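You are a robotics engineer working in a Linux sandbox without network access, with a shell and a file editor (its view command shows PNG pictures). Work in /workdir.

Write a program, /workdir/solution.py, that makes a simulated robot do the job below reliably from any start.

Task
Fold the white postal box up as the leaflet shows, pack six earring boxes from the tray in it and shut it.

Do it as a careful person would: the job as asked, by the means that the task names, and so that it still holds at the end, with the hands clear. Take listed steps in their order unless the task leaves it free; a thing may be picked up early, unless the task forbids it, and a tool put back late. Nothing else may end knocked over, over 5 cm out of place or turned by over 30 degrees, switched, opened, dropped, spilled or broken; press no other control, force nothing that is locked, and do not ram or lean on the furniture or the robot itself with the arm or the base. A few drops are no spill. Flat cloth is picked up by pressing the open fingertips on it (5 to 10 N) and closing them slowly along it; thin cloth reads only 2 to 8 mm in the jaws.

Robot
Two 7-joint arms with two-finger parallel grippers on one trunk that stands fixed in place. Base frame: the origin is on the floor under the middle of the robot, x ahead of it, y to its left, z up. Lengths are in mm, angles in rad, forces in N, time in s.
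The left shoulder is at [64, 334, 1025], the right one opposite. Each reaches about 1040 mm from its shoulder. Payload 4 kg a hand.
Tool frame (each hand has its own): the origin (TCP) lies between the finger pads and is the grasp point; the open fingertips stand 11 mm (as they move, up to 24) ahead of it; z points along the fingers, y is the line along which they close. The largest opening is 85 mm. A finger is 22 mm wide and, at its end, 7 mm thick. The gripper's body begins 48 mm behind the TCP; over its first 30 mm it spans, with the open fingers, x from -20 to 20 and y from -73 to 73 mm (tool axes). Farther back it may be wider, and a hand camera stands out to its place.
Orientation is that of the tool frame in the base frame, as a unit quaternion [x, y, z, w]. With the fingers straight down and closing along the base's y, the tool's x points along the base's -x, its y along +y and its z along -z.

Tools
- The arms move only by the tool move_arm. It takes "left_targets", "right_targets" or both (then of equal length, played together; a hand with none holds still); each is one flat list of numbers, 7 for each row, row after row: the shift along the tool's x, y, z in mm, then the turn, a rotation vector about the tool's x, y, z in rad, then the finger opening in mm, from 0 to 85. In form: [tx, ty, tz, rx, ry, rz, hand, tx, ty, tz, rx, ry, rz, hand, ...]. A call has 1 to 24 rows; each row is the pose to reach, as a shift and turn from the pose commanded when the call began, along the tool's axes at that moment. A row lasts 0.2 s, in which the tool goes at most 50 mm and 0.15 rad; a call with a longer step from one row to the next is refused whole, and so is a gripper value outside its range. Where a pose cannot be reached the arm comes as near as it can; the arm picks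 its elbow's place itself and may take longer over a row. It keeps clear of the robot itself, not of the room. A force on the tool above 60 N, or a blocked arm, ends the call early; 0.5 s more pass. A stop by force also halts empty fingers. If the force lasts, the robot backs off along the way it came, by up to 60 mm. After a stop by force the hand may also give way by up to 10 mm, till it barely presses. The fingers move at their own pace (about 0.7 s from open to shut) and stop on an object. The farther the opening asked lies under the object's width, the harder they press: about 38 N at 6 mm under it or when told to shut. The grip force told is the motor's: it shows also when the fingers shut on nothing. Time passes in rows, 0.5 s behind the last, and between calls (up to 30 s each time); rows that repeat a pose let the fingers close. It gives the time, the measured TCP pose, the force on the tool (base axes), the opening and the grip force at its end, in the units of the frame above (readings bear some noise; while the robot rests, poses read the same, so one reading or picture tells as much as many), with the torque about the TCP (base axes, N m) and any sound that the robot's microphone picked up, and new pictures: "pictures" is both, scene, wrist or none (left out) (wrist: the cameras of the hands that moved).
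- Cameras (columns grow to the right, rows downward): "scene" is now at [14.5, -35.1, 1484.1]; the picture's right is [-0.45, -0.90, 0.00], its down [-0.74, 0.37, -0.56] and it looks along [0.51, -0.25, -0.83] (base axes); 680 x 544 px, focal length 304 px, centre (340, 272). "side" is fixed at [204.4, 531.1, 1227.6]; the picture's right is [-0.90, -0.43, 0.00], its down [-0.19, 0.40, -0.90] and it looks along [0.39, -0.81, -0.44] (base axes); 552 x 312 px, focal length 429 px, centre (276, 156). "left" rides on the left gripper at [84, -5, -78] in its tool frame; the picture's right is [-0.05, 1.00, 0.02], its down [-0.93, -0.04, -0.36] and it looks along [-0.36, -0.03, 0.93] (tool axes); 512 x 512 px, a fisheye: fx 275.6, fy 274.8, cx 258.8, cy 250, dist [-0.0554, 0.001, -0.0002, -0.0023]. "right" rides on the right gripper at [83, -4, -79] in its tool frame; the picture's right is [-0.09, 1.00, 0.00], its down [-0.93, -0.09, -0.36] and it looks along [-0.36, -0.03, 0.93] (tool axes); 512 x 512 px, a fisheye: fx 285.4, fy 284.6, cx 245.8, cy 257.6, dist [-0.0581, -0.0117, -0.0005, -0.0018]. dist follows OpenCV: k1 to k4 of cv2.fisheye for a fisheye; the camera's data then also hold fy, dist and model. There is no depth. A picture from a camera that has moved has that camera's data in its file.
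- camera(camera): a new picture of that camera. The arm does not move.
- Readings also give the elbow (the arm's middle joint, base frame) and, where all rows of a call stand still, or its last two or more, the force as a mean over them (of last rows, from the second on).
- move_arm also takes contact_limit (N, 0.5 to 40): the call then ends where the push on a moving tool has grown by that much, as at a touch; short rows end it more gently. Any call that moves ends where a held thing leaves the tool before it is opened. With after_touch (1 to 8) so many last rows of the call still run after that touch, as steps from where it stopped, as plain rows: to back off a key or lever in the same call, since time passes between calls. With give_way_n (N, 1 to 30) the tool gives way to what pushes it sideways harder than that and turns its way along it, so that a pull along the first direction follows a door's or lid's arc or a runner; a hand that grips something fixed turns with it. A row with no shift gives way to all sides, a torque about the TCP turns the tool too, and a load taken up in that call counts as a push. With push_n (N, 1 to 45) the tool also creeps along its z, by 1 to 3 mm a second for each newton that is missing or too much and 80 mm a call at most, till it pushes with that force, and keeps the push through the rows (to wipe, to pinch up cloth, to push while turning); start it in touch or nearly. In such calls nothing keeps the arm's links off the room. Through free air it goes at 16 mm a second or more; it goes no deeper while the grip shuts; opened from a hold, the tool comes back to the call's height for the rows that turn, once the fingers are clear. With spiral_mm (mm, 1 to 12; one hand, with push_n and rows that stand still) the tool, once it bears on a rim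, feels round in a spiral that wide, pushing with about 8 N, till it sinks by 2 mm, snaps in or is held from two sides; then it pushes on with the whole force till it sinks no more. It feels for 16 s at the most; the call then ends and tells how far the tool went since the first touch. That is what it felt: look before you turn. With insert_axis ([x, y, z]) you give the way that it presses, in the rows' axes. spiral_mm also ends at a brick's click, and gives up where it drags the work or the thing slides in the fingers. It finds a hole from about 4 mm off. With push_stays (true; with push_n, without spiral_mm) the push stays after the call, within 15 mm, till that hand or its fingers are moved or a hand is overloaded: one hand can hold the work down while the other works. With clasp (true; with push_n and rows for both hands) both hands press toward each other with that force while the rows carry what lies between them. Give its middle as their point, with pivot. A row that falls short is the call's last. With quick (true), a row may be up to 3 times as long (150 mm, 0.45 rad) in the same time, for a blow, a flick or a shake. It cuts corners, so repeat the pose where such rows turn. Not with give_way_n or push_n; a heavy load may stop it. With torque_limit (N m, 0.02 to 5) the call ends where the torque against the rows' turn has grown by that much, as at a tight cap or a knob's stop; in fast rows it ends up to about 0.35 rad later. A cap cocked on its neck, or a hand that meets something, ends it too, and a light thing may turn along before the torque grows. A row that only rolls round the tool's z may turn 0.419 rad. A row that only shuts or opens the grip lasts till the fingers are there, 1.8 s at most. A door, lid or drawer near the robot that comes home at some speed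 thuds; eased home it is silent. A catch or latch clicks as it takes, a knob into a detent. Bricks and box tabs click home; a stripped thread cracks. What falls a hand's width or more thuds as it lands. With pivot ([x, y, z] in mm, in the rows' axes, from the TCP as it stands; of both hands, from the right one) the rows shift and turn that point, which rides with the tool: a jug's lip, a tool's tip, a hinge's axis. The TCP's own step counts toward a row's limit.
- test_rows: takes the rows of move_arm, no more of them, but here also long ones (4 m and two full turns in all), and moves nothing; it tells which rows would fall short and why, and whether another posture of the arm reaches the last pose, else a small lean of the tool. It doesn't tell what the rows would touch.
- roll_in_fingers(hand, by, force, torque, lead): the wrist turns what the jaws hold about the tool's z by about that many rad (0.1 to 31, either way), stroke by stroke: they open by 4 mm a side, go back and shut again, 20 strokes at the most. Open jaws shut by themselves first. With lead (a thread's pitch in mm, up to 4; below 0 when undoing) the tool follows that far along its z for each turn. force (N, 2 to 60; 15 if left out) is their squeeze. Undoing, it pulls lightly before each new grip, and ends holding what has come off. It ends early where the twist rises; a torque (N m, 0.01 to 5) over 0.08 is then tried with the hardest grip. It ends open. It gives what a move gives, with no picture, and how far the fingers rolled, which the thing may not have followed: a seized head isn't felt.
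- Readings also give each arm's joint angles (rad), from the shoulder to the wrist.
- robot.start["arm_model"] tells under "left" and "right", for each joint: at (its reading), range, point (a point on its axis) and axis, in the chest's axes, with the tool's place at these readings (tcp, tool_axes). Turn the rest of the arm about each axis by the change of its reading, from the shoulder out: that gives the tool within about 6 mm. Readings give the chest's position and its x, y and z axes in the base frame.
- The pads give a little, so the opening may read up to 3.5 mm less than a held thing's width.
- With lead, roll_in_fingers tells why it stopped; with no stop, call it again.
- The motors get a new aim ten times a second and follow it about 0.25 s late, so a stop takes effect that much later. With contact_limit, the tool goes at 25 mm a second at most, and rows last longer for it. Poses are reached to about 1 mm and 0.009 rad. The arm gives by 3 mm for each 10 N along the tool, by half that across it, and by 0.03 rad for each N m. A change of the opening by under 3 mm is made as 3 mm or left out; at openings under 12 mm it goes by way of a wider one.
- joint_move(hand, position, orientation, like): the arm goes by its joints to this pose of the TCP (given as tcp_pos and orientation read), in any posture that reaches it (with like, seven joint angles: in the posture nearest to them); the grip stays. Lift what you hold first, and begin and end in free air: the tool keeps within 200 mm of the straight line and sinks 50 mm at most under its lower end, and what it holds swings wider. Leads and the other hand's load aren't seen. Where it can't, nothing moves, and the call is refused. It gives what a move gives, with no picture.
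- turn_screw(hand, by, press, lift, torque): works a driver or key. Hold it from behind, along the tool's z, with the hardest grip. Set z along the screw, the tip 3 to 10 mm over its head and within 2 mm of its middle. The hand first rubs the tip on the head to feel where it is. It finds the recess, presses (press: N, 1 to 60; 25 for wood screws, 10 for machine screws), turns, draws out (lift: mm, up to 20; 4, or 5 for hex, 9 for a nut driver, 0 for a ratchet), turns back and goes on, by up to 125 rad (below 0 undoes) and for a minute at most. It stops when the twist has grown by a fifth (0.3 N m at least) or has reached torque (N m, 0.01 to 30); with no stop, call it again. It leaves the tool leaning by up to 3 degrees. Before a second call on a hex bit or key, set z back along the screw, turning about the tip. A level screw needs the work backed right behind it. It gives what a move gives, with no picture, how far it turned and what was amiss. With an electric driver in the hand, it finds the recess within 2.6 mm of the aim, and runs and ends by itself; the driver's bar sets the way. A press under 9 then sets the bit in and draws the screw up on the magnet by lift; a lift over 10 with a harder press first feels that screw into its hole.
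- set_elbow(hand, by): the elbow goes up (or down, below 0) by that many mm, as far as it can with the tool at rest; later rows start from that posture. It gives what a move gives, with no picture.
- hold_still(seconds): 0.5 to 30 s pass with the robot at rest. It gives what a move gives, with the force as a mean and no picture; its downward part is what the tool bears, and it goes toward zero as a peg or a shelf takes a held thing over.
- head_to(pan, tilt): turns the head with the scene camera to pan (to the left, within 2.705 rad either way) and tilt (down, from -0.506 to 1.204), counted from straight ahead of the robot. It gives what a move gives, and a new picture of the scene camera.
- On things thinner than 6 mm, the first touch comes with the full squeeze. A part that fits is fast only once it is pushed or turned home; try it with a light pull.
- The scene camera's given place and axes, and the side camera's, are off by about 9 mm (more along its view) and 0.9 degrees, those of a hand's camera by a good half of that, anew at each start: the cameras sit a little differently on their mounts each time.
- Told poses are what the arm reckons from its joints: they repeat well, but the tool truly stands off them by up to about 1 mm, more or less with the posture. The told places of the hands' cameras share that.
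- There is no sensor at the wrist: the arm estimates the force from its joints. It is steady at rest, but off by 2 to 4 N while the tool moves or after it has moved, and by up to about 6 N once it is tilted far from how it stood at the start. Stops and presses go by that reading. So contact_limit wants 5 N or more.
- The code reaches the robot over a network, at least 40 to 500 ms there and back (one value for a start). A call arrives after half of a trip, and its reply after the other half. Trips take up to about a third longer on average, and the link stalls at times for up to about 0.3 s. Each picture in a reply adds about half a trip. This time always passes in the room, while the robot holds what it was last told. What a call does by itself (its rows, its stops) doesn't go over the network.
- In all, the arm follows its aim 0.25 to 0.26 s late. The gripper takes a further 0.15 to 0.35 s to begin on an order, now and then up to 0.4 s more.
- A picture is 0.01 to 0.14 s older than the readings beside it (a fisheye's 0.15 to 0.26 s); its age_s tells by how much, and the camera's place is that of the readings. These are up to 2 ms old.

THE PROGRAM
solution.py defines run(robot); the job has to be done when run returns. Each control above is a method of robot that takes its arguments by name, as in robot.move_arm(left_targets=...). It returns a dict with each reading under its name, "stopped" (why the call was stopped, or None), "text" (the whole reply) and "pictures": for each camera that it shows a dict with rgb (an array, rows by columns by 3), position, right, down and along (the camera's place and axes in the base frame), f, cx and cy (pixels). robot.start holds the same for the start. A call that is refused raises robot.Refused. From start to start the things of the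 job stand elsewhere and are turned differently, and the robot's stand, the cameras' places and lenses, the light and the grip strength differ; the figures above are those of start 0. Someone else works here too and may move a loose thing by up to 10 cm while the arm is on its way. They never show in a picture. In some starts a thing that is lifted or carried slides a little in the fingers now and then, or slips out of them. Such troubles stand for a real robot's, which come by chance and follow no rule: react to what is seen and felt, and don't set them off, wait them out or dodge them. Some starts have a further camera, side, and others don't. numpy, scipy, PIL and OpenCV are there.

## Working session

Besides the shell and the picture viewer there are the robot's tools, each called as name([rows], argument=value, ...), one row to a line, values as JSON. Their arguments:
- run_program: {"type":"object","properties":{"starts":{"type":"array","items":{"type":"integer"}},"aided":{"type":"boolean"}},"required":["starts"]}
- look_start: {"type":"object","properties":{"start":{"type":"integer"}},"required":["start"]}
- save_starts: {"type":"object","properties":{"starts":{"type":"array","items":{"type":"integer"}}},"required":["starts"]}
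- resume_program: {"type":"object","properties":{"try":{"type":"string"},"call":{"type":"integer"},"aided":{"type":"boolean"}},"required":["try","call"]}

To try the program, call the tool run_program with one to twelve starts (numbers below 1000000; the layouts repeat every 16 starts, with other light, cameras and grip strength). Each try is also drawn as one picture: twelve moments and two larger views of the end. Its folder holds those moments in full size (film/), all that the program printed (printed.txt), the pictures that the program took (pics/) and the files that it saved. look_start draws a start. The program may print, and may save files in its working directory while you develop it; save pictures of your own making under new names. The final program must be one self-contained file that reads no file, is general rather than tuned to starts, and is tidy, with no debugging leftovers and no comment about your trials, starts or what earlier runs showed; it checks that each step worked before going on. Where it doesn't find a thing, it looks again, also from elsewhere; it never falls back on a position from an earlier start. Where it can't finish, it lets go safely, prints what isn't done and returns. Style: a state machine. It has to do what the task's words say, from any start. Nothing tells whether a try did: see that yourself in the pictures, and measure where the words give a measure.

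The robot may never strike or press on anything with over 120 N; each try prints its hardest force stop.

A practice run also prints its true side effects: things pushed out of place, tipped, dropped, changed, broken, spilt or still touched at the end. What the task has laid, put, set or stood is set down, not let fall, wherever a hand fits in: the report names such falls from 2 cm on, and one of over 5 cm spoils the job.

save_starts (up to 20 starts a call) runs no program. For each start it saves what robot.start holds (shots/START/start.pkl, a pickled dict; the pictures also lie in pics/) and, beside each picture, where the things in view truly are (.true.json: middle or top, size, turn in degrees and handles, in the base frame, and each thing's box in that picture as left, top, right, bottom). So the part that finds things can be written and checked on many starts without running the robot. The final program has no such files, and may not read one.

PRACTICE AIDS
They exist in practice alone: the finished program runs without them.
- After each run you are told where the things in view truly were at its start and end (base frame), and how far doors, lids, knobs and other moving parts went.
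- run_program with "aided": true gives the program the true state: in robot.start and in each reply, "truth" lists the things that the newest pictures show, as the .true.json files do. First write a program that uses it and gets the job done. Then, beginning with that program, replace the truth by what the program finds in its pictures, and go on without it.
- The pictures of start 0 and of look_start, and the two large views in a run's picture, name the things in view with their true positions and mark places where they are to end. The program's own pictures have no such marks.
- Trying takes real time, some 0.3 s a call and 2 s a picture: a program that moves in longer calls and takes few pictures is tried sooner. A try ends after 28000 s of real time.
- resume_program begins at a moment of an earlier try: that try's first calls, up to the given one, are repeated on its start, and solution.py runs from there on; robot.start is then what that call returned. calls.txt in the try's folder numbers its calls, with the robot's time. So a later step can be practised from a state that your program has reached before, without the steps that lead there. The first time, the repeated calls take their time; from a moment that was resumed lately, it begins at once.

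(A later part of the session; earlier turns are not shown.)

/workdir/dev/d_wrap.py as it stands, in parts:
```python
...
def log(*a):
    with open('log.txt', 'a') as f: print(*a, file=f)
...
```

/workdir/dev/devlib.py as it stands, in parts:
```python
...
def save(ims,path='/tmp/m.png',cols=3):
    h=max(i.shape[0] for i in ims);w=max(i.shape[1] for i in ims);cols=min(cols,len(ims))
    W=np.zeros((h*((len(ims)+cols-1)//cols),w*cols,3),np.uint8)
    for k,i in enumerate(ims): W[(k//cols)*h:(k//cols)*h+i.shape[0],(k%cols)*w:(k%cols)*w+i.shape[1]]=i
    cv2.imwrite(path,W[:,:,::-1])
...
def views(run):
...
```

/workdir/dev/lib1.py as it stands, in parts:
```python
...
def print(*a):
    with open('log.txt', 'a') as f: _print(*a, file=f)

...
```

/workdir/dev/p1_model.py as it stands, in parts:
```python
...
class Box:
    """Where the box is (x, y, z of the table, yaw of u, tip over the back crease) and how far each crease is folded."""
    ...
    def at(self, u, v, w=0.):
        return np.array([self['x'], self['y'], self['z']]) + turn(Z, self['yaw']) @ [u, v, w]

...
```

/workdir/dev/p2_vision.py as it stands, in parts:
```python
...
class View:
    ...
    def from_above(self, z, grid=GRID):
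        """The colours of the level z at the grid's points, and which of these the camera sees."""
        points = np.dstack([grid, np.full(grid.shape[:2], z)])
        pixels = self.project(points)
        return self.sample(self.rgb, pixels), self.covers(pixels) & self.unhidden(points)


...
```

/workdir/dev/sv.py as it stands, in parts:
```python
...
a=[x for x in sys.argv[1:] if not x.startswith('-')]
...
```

```bash
cd /workdir/dev && cat d_wrap.py build.py devlib.py sv.py lg.sh ed.py
```

```text
# ================= development wrapper
import pickle, time as _time, traceback
np.set_printoptions(suppress=True, precision=1, linewidth=250)
SHORT = {'front wall': 'front', 'wall top': 'top', 'inner wall': 'inner', 'back wall': 'back', 'lid flap': 'tuck', 'left lid wing': 'left wing', 'right lid wing': 'right wing'}
ABBR = lambda k: k if ' ' not in k else ''.join(w[0] for w in k.split())
def log(*a):
    with open('log.txt', 'a') as f: print(*a, file=f)
def fmt(v):
    if isinstance(v, (float, np.floating)): return f'{v:.2f}' if abs(v) < 2 else f'{v:.1f}'
    if isinstance(v, dict): return '{' + ' '.join(f'{ABBR(k)}={fmt(x)}' for k, x in v.items()) + '}'
    return str(v)
class Counting:
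    def __init__(s, robot): s.r, s.n = robot, FIRST_CALL
    def __getattr__(s, name):
        f = getattr(s.r, name)
        if name in ('start', 'Refused'): return f
        def call(**k):
            s.n += 1
            r = f(**k)
            extra = [l[:170] for l in r['text'].split('\n') if not l.startswith(('time', 'left_', 'right_', 'chest', 'head', 'left joints', 'right joints', 'picture', 'Picture')) and 'changed by as much' not in l and 'stops so far' not in l and name != 'camera']
            if extra: log(f'  #{s.n} note:', extra)
            return r
        return call
def true_box(reply):
    T = {}
    for t in reply.get('truth', []):
        if t['name'] == 'white postal box': T.update(x=t['centre'][0], y=t['centre'][1], z=t['foot_top_z'][0], yaw=t['yaw'] + 90, tip=t['tilt'])
        elif 'now' in t and t['name'].startswith('white'): T[SHORT.get(t['name'][17:], t['name'][17:])] = t['now']
    return T
class DevJob(Job):
    def __init__(s, robot):
        super().__init__(Counting(robot))
        s.seen = {}
    def view(s, camera):
        v = super().view(camera)
        if KEEP:
            pic = dict(v.data); pic['rgb'] = cv2.imencode('.png', np.asarray(pic['rgb']))[1]
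            with open('views.pkl', 'ab') as f:
                pickle.dump(dict(n=s.robot.n, name=camera, pic=pic, hands=v.hands, mount=v.mount, box=s.box and s.box.values, truth=s.arms.reply.get('truth'), state=getattr(s, 'state', '')), f)
        return v
    def note(s, tag, *hands, **k):
        A = s.arms
        t = f'#{s.robot.n} t={A.reply["time"]:.0f} {tag} ' + ' '.join(f'{a}={fmt(b)}' for a, b in k.items())
        for h in hands:
            t += f' | {h[0]} {s.box.local(A.measured(h)[:3])} e={A.give(h)} f={A.force(h)} g={A.gap(h)}'
        T = true_box(A.reply)
        if 'x' in T and s.box and not hands:
            c = s.box.point('floor', 0, 0)
            t += f' ERR {c[0] - T["x"]:.1f},{c[1] - T["y"]:.1f},{wrap(s.box["yaw"] - T["yaw"]):.1f}'
        new = {a: b for a, b in T.items() if abs(b - s.seen.get(a, 0)) > 0.9}
        s.seen.update(new)
        log(t + (' || ' + fmt(new) if new else ''))
        if tag == 'STATE':
            s.state = k['name']
            with open('states.txt', 'a') as f:
                print(s.robot.n, k['name'], pickle.dumps({a: (b.values if isinstance(b, Box) else b) for a, b in vars(s).items() if a not in ('robot', 'arms', 'seen', 'table')} | {'aim': A.aim, 'clicks': A.clicks}).hex(), file=f)
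            if k['name'] == STOP: raise SystemExit
def run(robot):
    job = DevJob(robot)
    try:
        if RESUME:
            d = pickle.loads(bytes.fromhex(RESUME[1]))
            job.arms.aim = d.pop('aim'); job.box = Box(**d.pop('box'))
            d.pop('table', None); job.arms.clicks = d.pop('clicks', 0)
            vars(job).update(d)
            job.run(RESUME[0])
        else:
            job.run()
    except SystemExit:
        pass
    except Exception:
        log('FAIL', traceback.format_exc().strip().split('\n')[-1], [(f.name, f.lineno) for f in traceback.extract_tb(__import__('sys').exc_info()[2])][2:])
#!/usr/bin/env python3
"""build.py [--stop STATE] [--resume RUN STATE [k]] [--final] [--nokeep]"""
import sys, re, os
os.chdir('/workdir/dev')
a=sys.argv[1:]
src=''.join(open(f).read() for f in sorted(os.listdir('.')) if re.match(r'p\d_.*\.py$',f))
if '--final' in a:
    src=re.sub(r"    def note\(self.*\n        pass\n\n","",src)
    src=re.sub(r"(?m)^ *self\.note\(.*\n","",src)
    src=re.sub(r"(?m)^.*# dev$\n","",src)
else:
    stop=a[a.index('--stop')+1] if '--stop' in a else None
    res,first=None,0
    if '--resume' in a:
        i=a.index('--resume'); run,state=a[i+1],a[i+2]
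        k=int(a[i+3]) if len(a)>i+3 and a[i+3].isdigit() else 0
        l=[l.split() for l in open(f'../runs/{run}/states.txt') if l.split()[1]==state][k]
        res,first=(state,l[2]),int(l[0]); print('resume at call',first)
    src+=f'\nSTOP={stop!r}\nRESUME={res!r}\nFIRST_CALL={first}\nKEEP={"--nokeep" not in a}\n'+open('d_wrap.py').read()
open('../solution.py','w').write(src)
compile(src,'solution.py','exec')
import pickle, json, time
for f in ('p0_head','p1_model','p2_vision','p3_search'): exec(open(f'/workdir/dev/{f}.py').read())
np.set_printoptions(suppress=True, precision=2, linewidth=200)
def view_of(reply, name, mount=None):
    solids=[]
    for h in HANDS:
        solids+=hand_solids(np.array(reply[h+'_tcp_pos']),Rotation.from_quat(reply[h+'_orientation']).as_matrix(),reply[h+'_finger_gap'],None if h==name else reply[h+'_elbow'])
    return View(reply['pictures'][name],name,mount,solids)
def draw(box, view, s=2, panels=None):
    im=cv2.resize(view.rgb.astype(np.uint8),None,fx=s,fy=s,interpolation=cv2.INTER_CUBIC)
    for name,flat,px,ac in visible_edges(box,view,panels or PANELS):
        seen,real=find_edges(view,px,ac,2.5)
        ok=real&(np.linalg.norm(seen-px,axis=1)<1.5)
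        for p,r in zip(px,ok): cv2.circle(im,tuple(int(round((v+0.5)*s-0.5)) for v in p),1,(0,255,0) if r else (255,0,0),-1)
    return im[::-1,::-1] if 'dist' in view.data else im
def save(ims,path='/tmp/m.png',cols=3):
    h=max(i.shape[0] for i in ims);w=max(i.shape[1] for i in ims);cols=min(cols,len(ims))
    W=np.zeros((h*((len(ims)+cols-1)//cols),w*cols,3),np.uint8)
    for k,i in enumerate(ims): W[(k//cols)*h:(k//cols)*h+i.shape[0],(k%cols)*w:(k%cols)*w+i.shape[1]]=i
    cv2.imwrite(path,W[:,:,::-1])
import glob
def views(run):
    out=[]
    with open(f'/workdir/runs/{run}/views.pkl','rb') as f:
        while True:
            try: d=pickle.load(f)
            except EOFError: break
            d['pic']['rgb']=cv2.imdecode(d['pic']['rgb'],1)
            d['view']=View(d['pic'],d['name'],d['mount'],d['hands'])
            out.append(d)
    return out
def states(run):
    return [(int(l.split()[0]),l.split()[1],pickle.loads(bytes.fromhex(l.split()[2]))) for l in open(f'/workdir/runs/{run}/states.txt')]
def survey(i):
    run=('041' if i<8 else '042')+f'_start{i}'
    V=views(run); S=states(run)[-1][2]
    for d in V: d['view'].remount(S['mounts'][d['name']])
    return V,Box(**S['box'])
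SHORT = {'front wall': 'front', 'wall top': 'top', 'inner wall': 'inner', 'back wall': 'back', 'lid flap': 'tuck', 'left lid wing': 'left wing', 'right lid wing': 'right wing'}
def true_values(truth):
    T = {}
    for t in truth or []:
        if t['name'] == 'white postal box': T.update(x=t['centre'][0], y=t['centre'][1], yaw=t['yaw'] + 90)
        elif 'now' in t and t['name'].startswith('white'): T[SHORT.get(t['name'][17:], t['name'][17:])] = t['now']
    return T
"""sv.py RUN n n n ... : draw the views at these call numbers with the true angles, pose fitted"""
import sys
exec(open('/workdir/dev/devlib.py').read())
a=[x for x in sys.argv[1:] if not x.startswith('-')]
V=views(a[0]); T={}; ims=[]
if len(a)==1: print([(d['n'],d['name'][0],d['state']) for d in V])
for d in V:
    T.update(true_values(d['truth']))
    if str(d['n']) in a[1:]:
        box=Box(**d['box']).changed({} if '-b' in sys.argv else T)
        b,sh=fit_box(box,[d['view']],dict(x=20,y=20,yaw=5))
        print(d['n'],round(sh,2),[round(b[k]-box[k],1) for k in('x','y','yaw')],d['pic'].get('age_s'))
        s=1.5 if len(a)<4 else 1
        if '-r' in sys.argv:
            im=cv2.resize(d['view'].rgb.astype(np.uint8),None,fx=s,fy=s); im=im[::-1,::-1] if 'dist' in d['pic'] else im
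        else: im=draw(b,d['view'],s)
        ims.append(im)
if ims: save(ims)
#!/bin/bash
# lg.sh RUNPREFIX [grep pattern] [width]
cd /workdir/runs
for d in $(ls -d $1* | sort -V); do echo "== $d"; grep -E "${2:-.}" $d/log.txt | sed -E 's/\.0\b//g; s/\[ +/[/g; s/ +/ /g; s/\. /  /g; s/\.\]/]/g; s/ +/ /g' | cut -c1-${3:-170}; done
def rep(f,*pairs):
    s=open(f).read()
    for a,b in zip(pairs[::2],pairs[1::2]):
        assert s.count(a)==1,(f,s.count(a),a)
        s=s.replace(a,b)
    open(f,'w').write(s)
def cut(f,a,b,new):
    s=open(f).read(); i=s.index(a); j=s.index(b,i+1) if b else len(s)
    open(f,'w').write(s[:i]+new+s[j:])
```

```bash
cd /workdir/dev && cat lib2.py
```

```text
def rad(a): return math.radians(a)
def sin(a): return math.sin(math.radians(a))
def cos(a): return math.cos(math.radians(a))
OTHER = {'left': 'right', 'right': 'left'}

class W:
    def __init__(s, robot):
        s.r, s.A = robot, Arms(robot)
        s.z = None
    def locate(s):
        s.x, s.y, z, s.yaw = s.A.box()
        if s.z is None: s.z = z + 0.1
    def P(s, h, u, v, w, az, lu=0, lv=0, gap=0):
        R = rot(Z, s.yaw)[:2, :2]
        p = np.array([s.x, s.y]) + R @ [u, v]
        mid = math.degrees(math.atan2(p[1] - (334 if h == 'left' else -334), p[0] - 64))
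        a = az + s.yaw
        a += 360 * round((mid - a) / 360)
        return np.r_[p, s.z + w, a, R @ [lu, lv], gap]
    def go(s, h, way, **kw):
        return s.A.go(**{h: way}, **kw)
    def exact(s, h, q):
        s.go(h, q)
        if np.linalg.norm((s.A.meas(h) - q)[:3]) > 0.7:
            s.A.sync(h); s.go(h, q)
    def rise(s, h, w=130):
        q = s.A.q[h].copy(); q[2] = max(q[2], s.z + w)
        s.go(h, q); s.A.sync(h)
    def to(s, h, q, w=130):
        a, b = s.A.q[h].copy(), np.array(q)
        a[2] = max(a[2], s.z + w); b[2] = max(b[2], s.z + w)
        s.go(h, [a, b]); s.A.sync(h); s.exact(h, q)
    def park(s, h, az=None):
        q = s.A.q[h].copy(); sg = 1 if h == 'left' else -1
        s.rise(h)
        s.go(h, [s.x, s.y + sg * 230, s.z + 200, q[3] if az is None else az, 0, 0, q[6]]); s.A.sync(h)
    def hold(s, h, u, v, az, lean=15, n=35):
        s.to(h, s.P(h, u, v, 3 + 11 * sin(lean) + 6, az, lean * cos(az), lean * sin(az)))
        f0 = s.A.force(h)
        s.A.by(h, [0, 0, -20], contact_limit=6)
        s.go(h, [s.A.q[h]] * 5, push_n=n, push_stays=True); s.log('hold', h)
        q = s.A.q[h].copy(); q[:2] += (s.A.force(h) - f0)[:2] / 1.8
        s.go(h, [q] * 5, push_n=n, push_stays=True); s.log('hold', h)
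    def log(s, tag, h, pic=None):
        if pic: s.A.last = {**s.A.last, **s.r.camera(camera=pic)}
        s.A.show(tag, h[0]); s.A.truth()
    def flap_pose(s, h, hinge, out, gap=50):
        def F(d, w):
            return s.P(h, hinge[0] + (d + 11) * cos(out), hinge[1] + (d + 11) * sin(out), w, out, 0, 0, gap)
        def P(a, r, pre=0, up=0):
            return F(r * cos(a) + 1.5 * sin(a) - pre, 1.5 + r * sin(a) - 1.5 * cos(a) + up)
        return F, P
    def lift(s, h, hinge, out, L, gap=50, pre=10, upto=(30, 45, 60)):
        F, P = s.flap_pose(h, hinge, out, gap)
        d = np.array([cos(out + s.yaw), sin(out + s.yaw)])
        def arc(a): return P(a, L, pre * cos(a), -0.6 * pre * sin(a))
        s.to(h, F(L + 6, 7))
        s.go(h, [F(L + 5, -2), F(L - 5, -2)], step=4); s.log('edge', h)
        off = (s.A.meas(h) - P(0, L))[:2] @ d
        s.x += off * d[0]; s.y += off * d[1]
        a = math.degrees(math.asin(12 / L))
        s.go(h, [F(L - pre, -2)] * 2 + [arc(a / 2), arc(a), arc(a), arc(a / 2), F(L + 4, 5)], step=4); s.log('first', h)
        def arc(a): return P(a, L, np.interp(a, [10, 25], [pre, 0.7 * pre]) * cos(a), -4 * sin(a))
        s.go(h, [F(L + 4, -1), F(L - pre, -1), F(L - pre, -1)] + [arc(a) for a in (10, 20, 30, 45, 60)], step=4 + L / 30); s.log('lift', h)
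        return F, P
    def side(s, h, sg, top=130, wait=30):
        s.hold(OTHER[h], 0, -40 * sg, -90 * sg)
        F, P = s.lift(h, (0, 91.5 * sg), 90 * sg, 37)
        s.go(h, [P(75, 37, 2, -8), P(90, 28, 2)] + [P(a, 28, 2 * sin(a), -1.5) for a in np.linspace(105, top, 5)], step=5); s.log('top', h)
        s.A.last = s.r.hold_still(seconds=wait)
        s.go(h, [P(130, 28), P(105, 28), P(90, 28), P(90, 28, -25)], step=10); s.log('rest', h)
    def ear(s, h, su, sv, top=160, side=80, start=-40, wait=12):
        """su: -1 front, +1 back; sv: +1 left"""
        def P(a, r=32, back=0):
            along = np.array([su * cos(a), -sv * sin(a)]); n = np.array([su * sin(a), sv * cos(a)])
            w = 14
            hv = 91.5 + ((w if a > 90 else 30) - 1.5) * cos(side) / sin(side)
            corner = np.array([7 * np.tanh(4 * n[0]), 11 * np.tanh(4 * n[1])])
            p = np.array([66 * su, sv * hv]) + r * along + (1.5 + back) * n + corner
            return s.P(h, p[0], p[1], w, 90 * sv)
        s.to(h, P(start, back=10), w=70)
        s.go(h, [P(a, np.interp(a, [60, 110], [38, 26])) for a in range(start, top + 1, 10)], step=10); s.log('ear top', h)
        s.A.last = s.r.hold_still(seconds=wait)
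        s.go(h, [P(a, back=3) for a in range(top - 20, 50, -20)], step=20); s.log('ear rest', h)
        s.rise(h, 70)
    def nudge(s, h, sg, to=95):
        F, P = s.flap_pose(h, (0, 91.5 * sg), 90 * sg, 0)
        s.to(h, P(70, 28, -5), w=70)
        s.go(h, [P(to, 28)] * 2, step=5); s.log('nudge', h)
        s.go(h, P(70, 28, -5)); s.log('nudged', h)
        s.rise(h, 70)
    def carry(s, h, sg, x, y, yaw):
        az = 0
        s.to(h, s.P(h, 0, sg * 94, 12, az, gap=40), w=70)
        s.go(h, s.P(h, 0, sg * 91.5, 12, az, gap=0), step=100)
        s.go(h, [s.A.q[h]] * 4); s.log('pinched', h)
        way = []
        s.x, s.y = x, y
        for s.yaw in np.linspace(s.yaw, yaw, 10): way.append(s.P(h, 0, sg * 91.5, 12, az, gap=0))
        s.go(h, way, step=20, turn=0.1); s.log('carried', h)
        s.go(h, [s.P(h, 0, sg * 91.5, 12, az, gap=40)] * 4); s.rise(h, 70); s.log('let go', h)
    def roll_pose(s, h, out, az, hinge_u):
        """outer pad corner at (d_o, w_o), inner pad corner at (d_i, w_i); d outward"""
        def Q(o, i):
            o, i = np.array(o, float), np.array(i, float)
            gap = np.linalg.norm(i - o); tilt = math.degrees(math.atan2(i[1] - o[1], o[0] - i[0]))
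            m = (o + i) / 2
            return s.P(h, hinge_u + m[0] * cos(out), 0, m[1], az, tilt * cos(out), 0, gap)
        return Q
    def front(s, h):
        s.hold(OTHER[h], 50, 0, 0, 20)
        F, P = s.lift(h, (-69, 0), 180, 79.2, gap=40, pre=6.5, upto=(20, 30, 45, 60))
        s.go(h, [P(75, 78.5, 2, -10), P(88, 62, 2)], step=6); s.log('top', h, 'side')
        s.go(h, [P(70, 78.5, 0, -20), P(45, 78.5, -15, -10)], step=10); s.log('rest', h)
    def roll(s, h):
        Q = s.roll_pose(h, 180, -90 if h == 'right' else 90, -69)
        def tilted(i, gap, tilt):
            return Q((i[0] + gap * cos(tilt), i[1] - gap * sin(tilt)), i)
        def R(a, tilt, r=24, press=0):
            top = np.array([-6 * sin(a / 2), 38.5 + 6 * cos(a / 2)])
            i = top + r * np.array([-sin(a), cos(a)]) + (1.5 - press) * np.array([cos(a), sin(a)])
            gap = (1.5 - i[0]) / cos(tilt)
            return tilted(i, gap, tilt)
        s.to(h, tilted((70, 48), 40, 50), w=100); s.log('pre', h, 'side')
        s.go(h, [tilted((40, 58), 40, 50), tilted((5, 62), 40, 50)], step=8); s.log('up', h, 'side')
        for a, t in ((30, 50), (60, 50), (90, 35), (120, 20), (150, 8), (170, 0), (180, 0)):
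            q = R(a, t) if a > 30 else tilted((-10, 62), 40, 50)
            s.go(h, q, step=5); s.go(h, [q] * 2); s.log(f'roll {a}', h, 'side')
        q[6] = 0
        s.go(h, [q] * 5); s.log('shut', h, 'side')
        q[6] = 30
        s.go(h, [q] * 5); s.log('open', h, 'side')
        s.rise(h, 90); s.log('up', h, 'side')
    def chain(s, b, c1, c2, r, off=0):
        p = np.array([0, 1.5]); a = 0
        for L, t in ((37, b), (6, c1), (r, c2)):
            a += t; p = p + L * np.array([cos(a), sin(a)])
        return p + off * np.array([sin(a), -cos(a)])
    def curl(s, h, wait=20):
        az = -90 if h == 'right' else 90
        def G(b, c1, c2, r, gap, off=0):
            d, w = s.chain(b, c1, c2, r, off)
            return s.P(h, -69 - d, 0, w, az, -(90 - b - c1 - c2), 0, gap)
        s.to(h, G(44, 2, 2, 55, 30), w=100)
        s.go(h, G(44, 2, 2, 5, 30), step=15); s.log('straddle', h, 'side')
        s.go(h, [G(44, 2, 2, 5, 0)] * 2, step=100); s.go(h, [s.A.q[h]] * 3); s.log('pinch', h, 'side')
        s.go(h, [G(44 - 30 * t, min(12, 2 + 50 * t), 2 + 88 * t, 5, 0) for t in np.linspace(0.1, 1, 10)], step=8, turn=0.08); s.log('curled', h, 'side')
        s.A.last = s.r.hold_still(seconds=wait); s.log('held', h)
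        s.go(h, [G(14 + 22 * t, 12 - 10 * t, 90 - 35 * t, 5, 0) for t in np.linspace(0.25, 1, 4)], step=8, turn=0.08); s.log('eased', h)
        s.go(h, [G(36, 2, 55, 5, 25)] * 4); s.go(h, G(36, 2, 55, 55, 25)); s.A.sync(h); s.log('off', h, 'side')
    def roll(s, h):
        Q = s.roll_pose(h, 180, -90 if h == 'right' else 90, -69)
        def R(b, c1, c2, tilt, r=24, press=0, gap=None):
            i = s.chain(b, c1, c2, r, 1.5 - press)
            gap = gap or (2 - i[0]) / cos(tilt)
            return Q((i[0] + gap * cos(tilt), i[1] - gap * sin(tilt)), i)
        s.to(h, R(36, 0, 55, 30, press=-18, gap=33), w=90); s.log('pre', h, 'side')
        for q in (R(60, 4, 66, 30, gap=33), R(78, 9, 78, 30, gap=33), R(87, 13, 85, 30, gap=33), R(88, 40, 86, 20, press=2), R(88, 60, 88, 10, press=2), R(89, 75, 89, 4, press=2), R(90, 90, 90, 0)):
            s.go(h, q, step=5); s.go(h, [q] * 2); s.log(f'roll', h, 'side')
        q[6] = 0
        s.go(h, [q] * 5); s.log('shut', h, 'side')
        q[6] = 30
        s.go(h, [q] * 5); s.log('open', h, 'side')
        s.rise(h, 90); s.log('up', h, 'side')
    def roll(s, h):
        Q = s.roll_pose(h, 180, -90 if h == 'right' else 90, -69)
        def R(b, c1, c2, tilt, r=27, press=0, gap=None):
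            i = s.chain(b, c1, c2, r, 1.5 - press)
            if 180 - b - c1 - c2 > tilt: i = i + 7 * np.array([cos(tilt), -sin(tilt)])
            gap = gap or (2.5 - i[0]) / cos(tilt)
            return Q((i[0] + gap * cos(tilt), i[1] - gap * sin(tilt)), i)
        s.to(h, R(42, 1, 1, 30, 36, press=-14, gap=38), w=90); s.log('pre', h, 'right')
        for q in (R(60, 6, 4, 30, 30, gap=38), R(78, 10, 6, 30, gap=38), R(91, 14, 8, 30, gap=38), R(91, 40, 10, 30, press=2, gap=38), R(91, 65, 10, 25, press=2, gap=38),
                  R(91, 90, 12, 20, press=2), R(91, 91, 35, 15, press=2), R(91, 95, 50, 5, 30, press=1), Q((2.5, 3), (-24.5, 3)), Q((2, 3), (-17, 3)), Q((2, 3), (-12, 3)), Q((1.5, 3), (-7.5, 3))):
            s.go(h, q, step=5); s.go(h, [q] * 2); s.log(f'roll', h, 'right')
        q[6] = 0
        s.go(h, [q] * 5); s.log('shut', h, 'right')
        q[6] = 30
        s.go(h, [q] * 5); s.log('open', h, 'right')
        s.rise(h, 90); s.log('up', h, 'right')
    def grab(s, h):
        s.to(h, s.P(h, -66, 0, 12, -90, gap=30), w=80)
        s.go(h, [s.P(h, -66, 0, 12, -90)] * 6, step=100); s.log('grab', h)
    def ungrab(s, h):
        s.go(h, [s.P(h, -66, 0, 12, -90, gap=30)] * 5, step=100); s.rise(h, 100)
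    def back(s, h):
        F, P = s.lift(h, (69, 0), 0, 195, gap=40, pre=4)
        s.go(h, [P(75, 193, 2, -10), P(90, 175, 0), P(103, 175, 2)], step=12); s.log('top', h, 'side')
        s.A.last = s.r.hold_still(seconds=2)
        s.go(h, [P(90, 175), P(75, 193, 0, -15), P(60, 193, -5, -12), P(45, 195, -20, -5)], step=20); s.log('rest', h, 'side')
        s.rise(h, 220)
    def lid_way(s, h, v, az, lu, lv, r=85):
        return [s.P(h, 69 + r * cos(a) - 8 * sin(a), v, 3 + 6 + r * sin(a), az, lu, lv) for a in (65, 55, 45, 35, 25, 15, 7, 2)]
    def flap(s, h, hinge, out, v, az, lu, lv, top=170, pre=11):
        o = OTHER[h]
        way = s.lid_way(o, v, az, lu, lv)
        s.to(o, way[0], w=120); s.go(o, way, step=10); s.log('tipped', o, 'side')
        f0 = s.A.force(o)
        s.A.by(o, [0, 0, -20], contact_limit=6)
        s.go(o, [s.A.q[o]] * 5, push_n=40, push_stays=True)
        q = s.A.q[o].copy(); q[:2] += (s.A.force(o) - f0)[:2] / 1.8
        s.go(o, [q] * 5, push_n=40, push_stays=True); s.log('hold', o, 'scene')
        T = [t for t in s.A.last['truth'] if t['name'] == 'white postal box'][0]
        d = np.array([cos(s.yaw), sin(s.yaw)])
        s.x, s.y = np.array(T['centre'][:2]) - 69 * (1 - cos(T['tilt'])) * d; print('lid frame', s.x, s.y, T)
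        F, P = s.lift(h, hinge, out, 29, gap=40, pre=pre)
        s.go(h, [P(75, 29, 2, -6), P(90, 22, 2)] + [P(a, 22, 2 * sin(a), 2 * cos(a)) for a in np.linspace(min(105, top), top, 6)], step=5); s.log('top', h, 'side')
        s.A.last = s.r.hold_still(seconds=12); s.log('held', h)
        s.go(h, [P(min(a, top), 22) for a in (140, 120, 100)] + [P(90, 22, -30)], step=10); s.log('rest', h)
        s.rise(h, 200); s.go(h, s.P(h, 300, 0, 200, out, gap=40)); s.A.sync(h)
        s.go(o, s.lid_way(o, v, az, lu, lv)[::-1], step=10); s.A.sync(o); s.log('back', o, 'scene')
        s.go(o, s.P(o, 20, 0, 120, az, -15)); s.locate()
    def corner(s, h, p, lean, az=0, gap=40, v=0):
        """the finger's front lower corner at p = (u, w)"""
        return s.P(h, p[0] + 11 * cos(lean), v, p[1] - 11 * sin(lean), az, lean, 0, gap)
    def back(s, h):
        o = OTHER[h]
        def tilt(p, t): return np.array([-70.5, 0]) + rot(Z, t)[:2, :2] @ (np.array(p, float) + [70.5, 0]) + [0, t / 8]
        def H(t):
            u, w = tilt((-66, 12), t)
            return s.P(o, u, 0, w, -90, -t)
        def T(t, a, lean, off=0, under=16):
            p = tilt((69 + 195 * cos(a) + 1.5 * sin(a), 1.5 + 195 * sin(a) - 1.5 * cos(a)), t)
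            return s.corner(h, p - under * np.array([sin(lean), cos(lean)]) + off * np.array([cos(lean), -sin(lean)]), lean)
        s.to(h, T(24, 0, 30, 45), w=130)
        s.go(o, [H(t) for t in (6, 12, 18, 24)], turn=0.05); s.log('tilted', o, 'side')
        s.go(h, T(24, 0, 30, 4), step=10)
        K = np.linspace(0.125, 1, 8)
        s.A.go(**{o: [H(24 * (1 - k)) for k in K], h: [T(24 * (1 - k), 46 * k, 30 - 8 * k) for k in K]}, turn=0.04); s.log('level', h, 'side')
        s.go(h, [T(0, a, 20) for a in (55, 65, 75, 85, 95, 103)], step=12); s.log('top', h, 'side')
        s.A.last = s.r.hold_still(seconds=2)
        s.go(h, [T(0, a, 20) for a in (90, 75, 60, 45, 38)] + [T(0, 38, 20, 20)], step=20); s.log('rest', h, 'side')
        s.rise(h, 220)
    def close(s, h):
        o = OTHER[h]
        def S(gap, back=0): return s.P(o, -22 - back * sin(45), 91.5, 29 + back * cos(45), 0, -45, 0, gap)
        s.to(o, S(25, 60), w=130); s.go(o, S(25), step=15); s.go(o, [S(0)] * 5, step=100); s.log('side grab', o)
        s.A.by(o, [0, 0, -3])
        def L(b, e, r, lean=20, off=0):
            p = np.array([69 + 37 * cos(b), 1.5 + 37 * sin(b)]) + r * np.array([-cos(e), sin(e)]) + (1.5 + off) * np.array([sin(e), cos(e)])
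            return s.corner(h, p, lean, gap=50)
        s.to(h, L(38, 140, 112, off=25), w=200); s.log('pre', h, 'side')
        for q in (L(65, 110, 112), L(90, 80, 110), L(90, 60, 100), L(90, 44, 95)):
            s.go(h, q, step=8); s.log('close', h, 'side')
        s.go(o, [S(20)] * 4 + [S(20, 70)], step=20)
        def B(u, w): return s.P(o, u - 11 * cos(40), 0, w - 11 * sin(40), 0, -40, 0, 50)
        s.A.sync(o); s.go(o, [B(-90, 60), B(-78, 20), B(-71, 20)], step=20); s.log('backstop', o, 'side')
        for q in (L(82, 25, 90), L(78, 16, 90), L(78, 11, 90), L(78, 7, 90), L(92, 6, 90), L(93, 3, 90), L(93, 0, 90), L(93, 0, 90, off=-4), L(93, 0, 90, off=-8)):
            s.go(h, q, step=5); s.log('close', h, 'side')
        s.go(h, L(93, 0, 90, off=40), step=5); s.log('off', h, 'side')
        s.A.last = s.r.hold_still(seconds=10); s.log('off', h, 'side')
    def untip(s, h):
        T = [t for t in s.A.last['truth'] if t['name'] == 'white postal box'][0]
        s.locate(); s.z = 737.1
        d = np.array([cos(s.yaw), sin(s.yaw)])
        s.x, s.y = np.array(T['centre'][:2]) - 69 * (1 - cos(T['tilt'])) * d
        way = [s.P(h, 69 - 60 * cos(a) + 8 * sin(a), 0, 3 + 3 + 60 * sin(a), -90, 0.2 * a) for a in (60, 50, 40, 30, 20, 10, 0, -4)]
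        s.to(h, way[0], w=170); s.go(h, way, step=6); s.log('untipped', h, 'side')
        s.rise(h, 150); s.log('free', h, 'scene'); s.locate()
    def close(s, h):
        o = OTHER[h]
        def S(gap, back=0): return s.P(o, -22 - back * sin(45), 91.5, 29 + back * cos(45), 0, -45, 0, gap)
        s.to(o, S(25, 60), w=130); s.go(o, S(25), step=15); s.go(o, [S(0)] * 5, step=100); s.log('side grab', o)
        s.A.by(o, [0, 0, -3])
        def L(b, e, r, lean=25, off=0):
            p = np.array([69 + 37 * cos(b), 1.5 + 37 * sin(b)]) + r * np.array([-cos(e), sin(e)]) + (1.5 + off) * np.array([sin(e), cos(e)])
            return s.corner(h, p, lean, gap=50)
        s.to(h, L(38, 140, 112, off=25), w=200); s.log('pre', h)
        for q in (L(65, 110, 112), L(90, 80, 110), L(90, 60, 100), L(90, 44, 95)):
            s.go(h, q, step=8); s.log('close', h)
        s.go(o, [S(20)] * 4 + [S(20, 70)], step=20)
        def B(u, w): return s.P(o, u - 11 * cos(40), 0, w - 11 * sin(40), 0, -40, 0, 50)
        s.A.sync(o); s.go(o, [B(-100, 70), B(-85, 57)], step=20)
        s.go(h, [L(90, 30, 95), L(90, 17, 95)], step=5); s.log('close', h)
        s.go(o, B(-56, 57), step=4); s.log('push', o, 'right')
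        for q in (L(90, 14, 95), L(90, 10, 95)):
            s.go(h, q, step=4); s.log('close', h, 'right')
        s.go(o, [B(-90, 60), B(-80, 20), B(-72, 20)], step=20); s.log('backstop', o, 'side')
        for q in (L(92, 3, 95), L(93, 0, 95), L(93, 0, 95, off=-4), L(93, 0, 95, off=-10)):
            s.go(h, q, step=5); s.log('close', h, 'side')
        s.go(h, L(93, 0, 90, off=20), step=5); s.log('off', h, 'side')
        s.A.last = s.r.hold_still(seconds=10); s.log('off', h, 'right')

    def close(s, h):
        o = OTHER[h]
        def S(gap, back=0): return s.P(o, -22 - back * sin(45), 91.5, 29 + back * cos(45), 0, -45, 0, gap)
        s.to(o, S(25, 60), w=130); s.go(o, S(25), step=15); s.go(o, [S(0)] * 5, step=100); s.log('side grab', o)
        s.A.by(o, [0, 0, -3])
        def on(b, e, r, off=0): return np.array([69 + 37 * cos(b), 1.5 + 37 * sin(b)]) + r * np.array([-cos(e), sin(e)]) + (1.5 + off) * np.array([sin(e), cos(e)])
        def L(b, e, r, lean, gap=20, off=0):
            p = on(b, e, r, off) + (gap / 2 + 7) * np.array([cos(lean), -sin(lean)])
            return s.P(h, p[0], 0, p[1], -90, lean, 0, gap)
        def Q(e, r=65, off=0, rear=(73, 20)):
            i, o = on(90, e, r, off), np.array(rear, float)
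            m = (o + i) / 2
            return s.P(h, m[0], 0, m[1], -90, math.degrees(math.atan2(i[1] - o[1], o[0] - i[0])), 0, min(85, np.linalg.norm(i - o)))
        s.to(h, L(38, 140, 112, 35, off=25), w=200); s.log('pre', h, 'side')
        for q in (L(65, 110, 112, 35), L(90, 80, 110, 40), L(90, 60, 95, 45), L(90, 48, 80, 45), Q(40, 68, rear=(74, 24))):
            s.go(h, q, step=8); s.log('close', h)
        s.go(o, [S(20)] * 4 + [S(20, 70)], step=20)
        def B(u, w, lean=25): return s.P(o, u - 11 * cos(lean), 0, w - 11 * sin(lean), 0, -lean, 0, 50)
        s.A.sync(o); s.go(o, [B(-130, 90), B(-100, 60)], step=20)
        s.go(h, [Q(28, 66), Q(17), Q(17)], step=3); s.log('close', h, 'right')
        s.locate()
        for q in (B(-80, 62), B(-72, 57), B(-65, 52), B(-58, 48)):
            s.go(o, q, step=4); s.log('push', o, 'right')
        for q in (Q(13), Q(9), Q(5), Q(0)):
            s.go(h, q, step=2); s.log('close', h, 'right')
        s.go(o, [B(-85, 55)], step=5); s.log('away', o, 'right')
        for q in (Q(0), Q(0, off=-5)):
            s.go(h, q, step=3); s.log('close', h, 'side')
        s.go(h, Q(0, off=30, rear=(80, 60)), step=5); s.log('off', h, 'side')
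        for i in range(2):
            s.A.last = s.r.hold_still(seconds=20); s.log('off', h, 'right')
    def close(s, h):
        o = OTHER[h]
        def S(gap, back=0): return s.P(o, -22 - back * sin(45), 91.5, 29 + back * cos(45), 0, -45, 0, gap)
        s.to(o, S(25, 60), w=130); s.go(o, S(25), step=15); s.go(o, [S(0)] * 5, step=100); s.log('side grab', o)
        s.A.by(o, [0, 0, -3])
        def L(b, e, r=95, lean=35, off=0):
            p = np.array([69 + 37 * cos(b), 1.5 + 37 * sin(b)]) + r * np.array([-cos(e), sin(e)]) + (1.5 + off + max(0, 22 * sin(lean - e))) * np.array([sin(e), cos(e)])
            return s.corner(h, p, lean, gap=50)
        s.to(h, L(38, 140, 112, off=25), w=200); s.log('pre', h)
        for q in (L(65, 110, 112), L(90, 80, 110), L(90, 60, 100), L(90, 42, 98)):
            s.go(h, q, step=8); s.log('close', h)
        s.go(o, [S(20)] * 4 + [S(20, 70)], step=20)
        def B(u, w, lean=3): return s.P(o, u - 11 * cos(lean), 0, w - 11 * sin(lean), 180, -lean, 0, 50)
        s.A.sync(o); s.go(o, [B(-130, 90), B(-100, 56)], step=20)
        s.go(h, [L(90, 30, 96), L(90, 17)], step=5); s.log('close', h)
        for q in (B(-80, 56), B(-72, 52), B(-65, 47), B(-58, 43.5)):
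            s.go(o, q, step=4); s.log('push', o, 'right')
        for q in (L(90, 13), L(90, 9), L(90, 5)):
            s.go(h, q, step=3); s.log('close', h, 'right')
        s.go(o, [B(-85, 50)], step=5); s.log('away', o, 'right')
        for q in (L(90, 0), L(90, 0, off=-5)):
            s.go(h, q, step=3); s.log('close', h, 'right')
        s.go(h, L(90, 0, off=40), step=5); s.log('off', h, 'side')
        for i in range(2):
            s.A.last = s.r.hold_still(seconds=20); s.log('off', h, 'right')
```

```bash
cd /workdir/dev && ls ../runs | tail -20; python sv.py 044_start4; python sv.py 044_start4 140 && cp /tmp/m.png /tmp/a.png; python sv.py 044_start2 106 && cp /tmp/m.png /tmp/b.png; python -c "
import cv2,numpy as np
cv2.imwrite('/tmp/m.png',np.hstack([cv2.imread('/tmp/a.png'),cv2.imread('/tmp/b.png')]))"
```

```text
041_start4
041_start5
041_start6
041_start7
042_start10
042_start11
042_start12
042_start13
042_start14
042_start15
042_start8
042_start9
043_start0
043_start15
043_start4
043_start7
044_start15
044_start2
044_start4
044_start7
[(5, 's', 'find_blank'), (9, 'l', 'calibrate'), (12, 'l', 'calibrate'), (15, 'l', 'calibrate'), (23, 'r', 'calibrate'), (26, 'r', 'calibrate'), (29, 'r', 'calibrate'), (35, 's', 'calibrate'), (37, 's', 'fold_first_side'), (41, 'r', 'fold_first_side'), (50, 'l', 'fold_first_side'), (63, 'l', 'fold_first_side'), (66, 's', 'turn_blank'), (70, 'r', 'turn_blank'), (79, 'r', 'turn_blank'), (83, 'r', 'fold_second_side'), (92, 'l', 'fold_second_side'), (106, 'l', 'fold_second_side'), (110, 'l', 'fold_front_ears'), (140, 'r', 'fold_front_ears')]
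140 0.84 [np.float64(0.4), np.float64(-0.9), np.float64(-0.2)] 0.217
106 0.68 [np.float64(0.0), np.float64(-1.1), np.float64(-0.3)] 0.23
```

View /tmp/m.png

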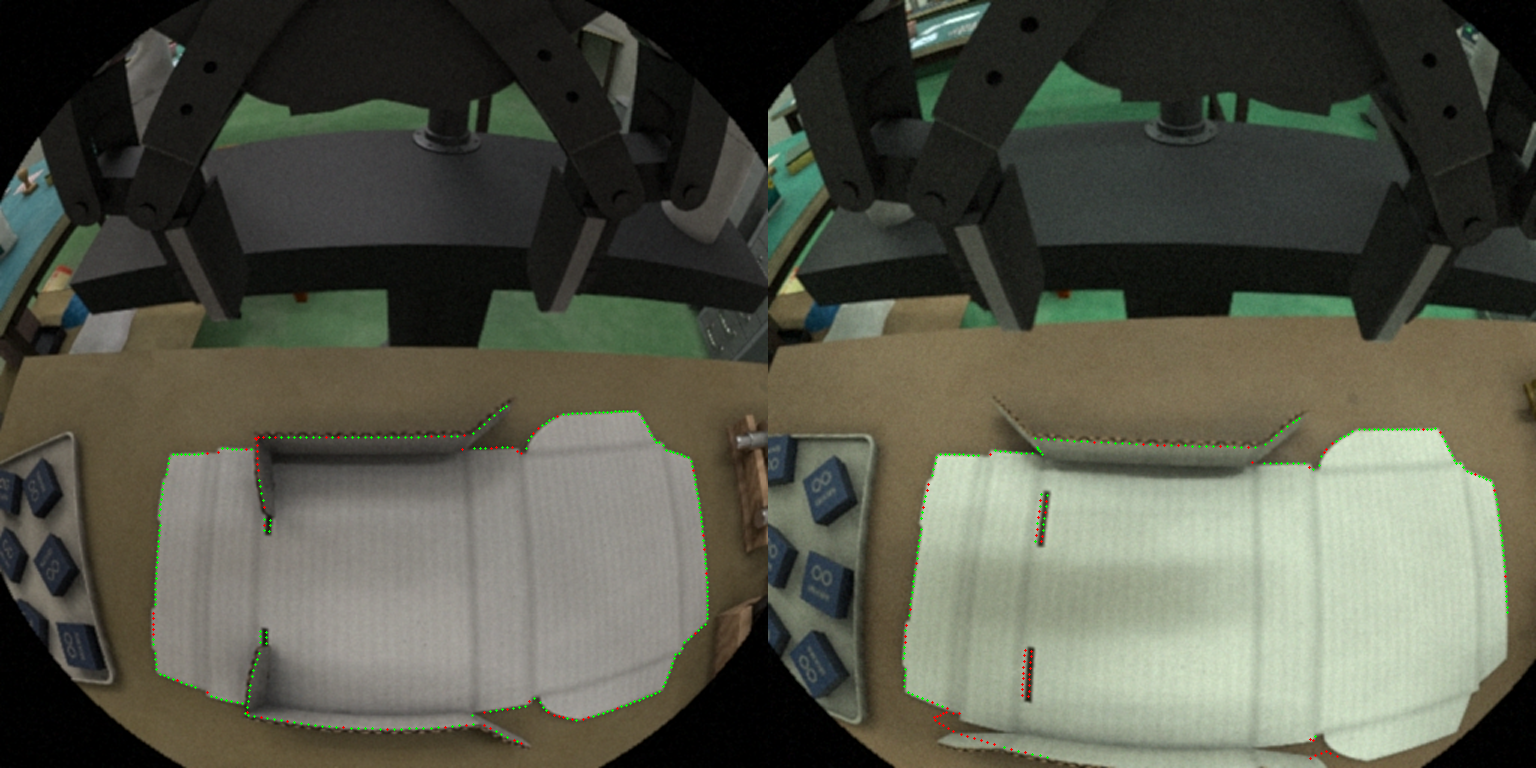

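```bash
cd /workdir/dev && cat > t1.py <<'EOF'
exec(open('/workdir/dev/devlib.py').read())
ims=[]
for run,n in (('044_start4',140),('044_start7',139),('044_start15',139),('044_start2',106)):
    d=[d for d in views(run) if d['n']==n][0]
    box=Box(**d['box']); v=d['view']
    g=np.stack(np.meshgrid(np.arange(-170,170,1.),np.arange(-200,290,1.),indexing='ij'),-1)+box.at(0,0)[:2]
    rgb,seen=v.from_above(box['z'],g)
    l=np.log(cv2.GaussianBlur(rgb,(0,0),0.6)+3)
    c=l[...,2]-l[...,0]
    m=np.median(c[120:220,150:250])
    print(run,m,np.median(c[:30]), (v.eye-np.array(d['pic']['position'])))
    im=np.clip((c-m)/0.6+0.9,0,1)*255
    ims+=[np.clip(rgb*1.3,0,255).astype(np.uint8),np.dstack([im]*3).astype(np.uint8)]
save(ims,cols=4)
EOF
python t1.py
```

```text
044_start4 -0.0629468 -0.41317487 [ 1.09 -3.71  2.72]
044_start7 -0.20037627 -0.051025152 [-1.37 -1.12  2.03]
044_start15 -0.1980524 -0.6437726 [-7.68  4.12 -7.66]
044_start2 -0.0655396 -0.40029216 [-11.07  -3.69  -3.73]
```

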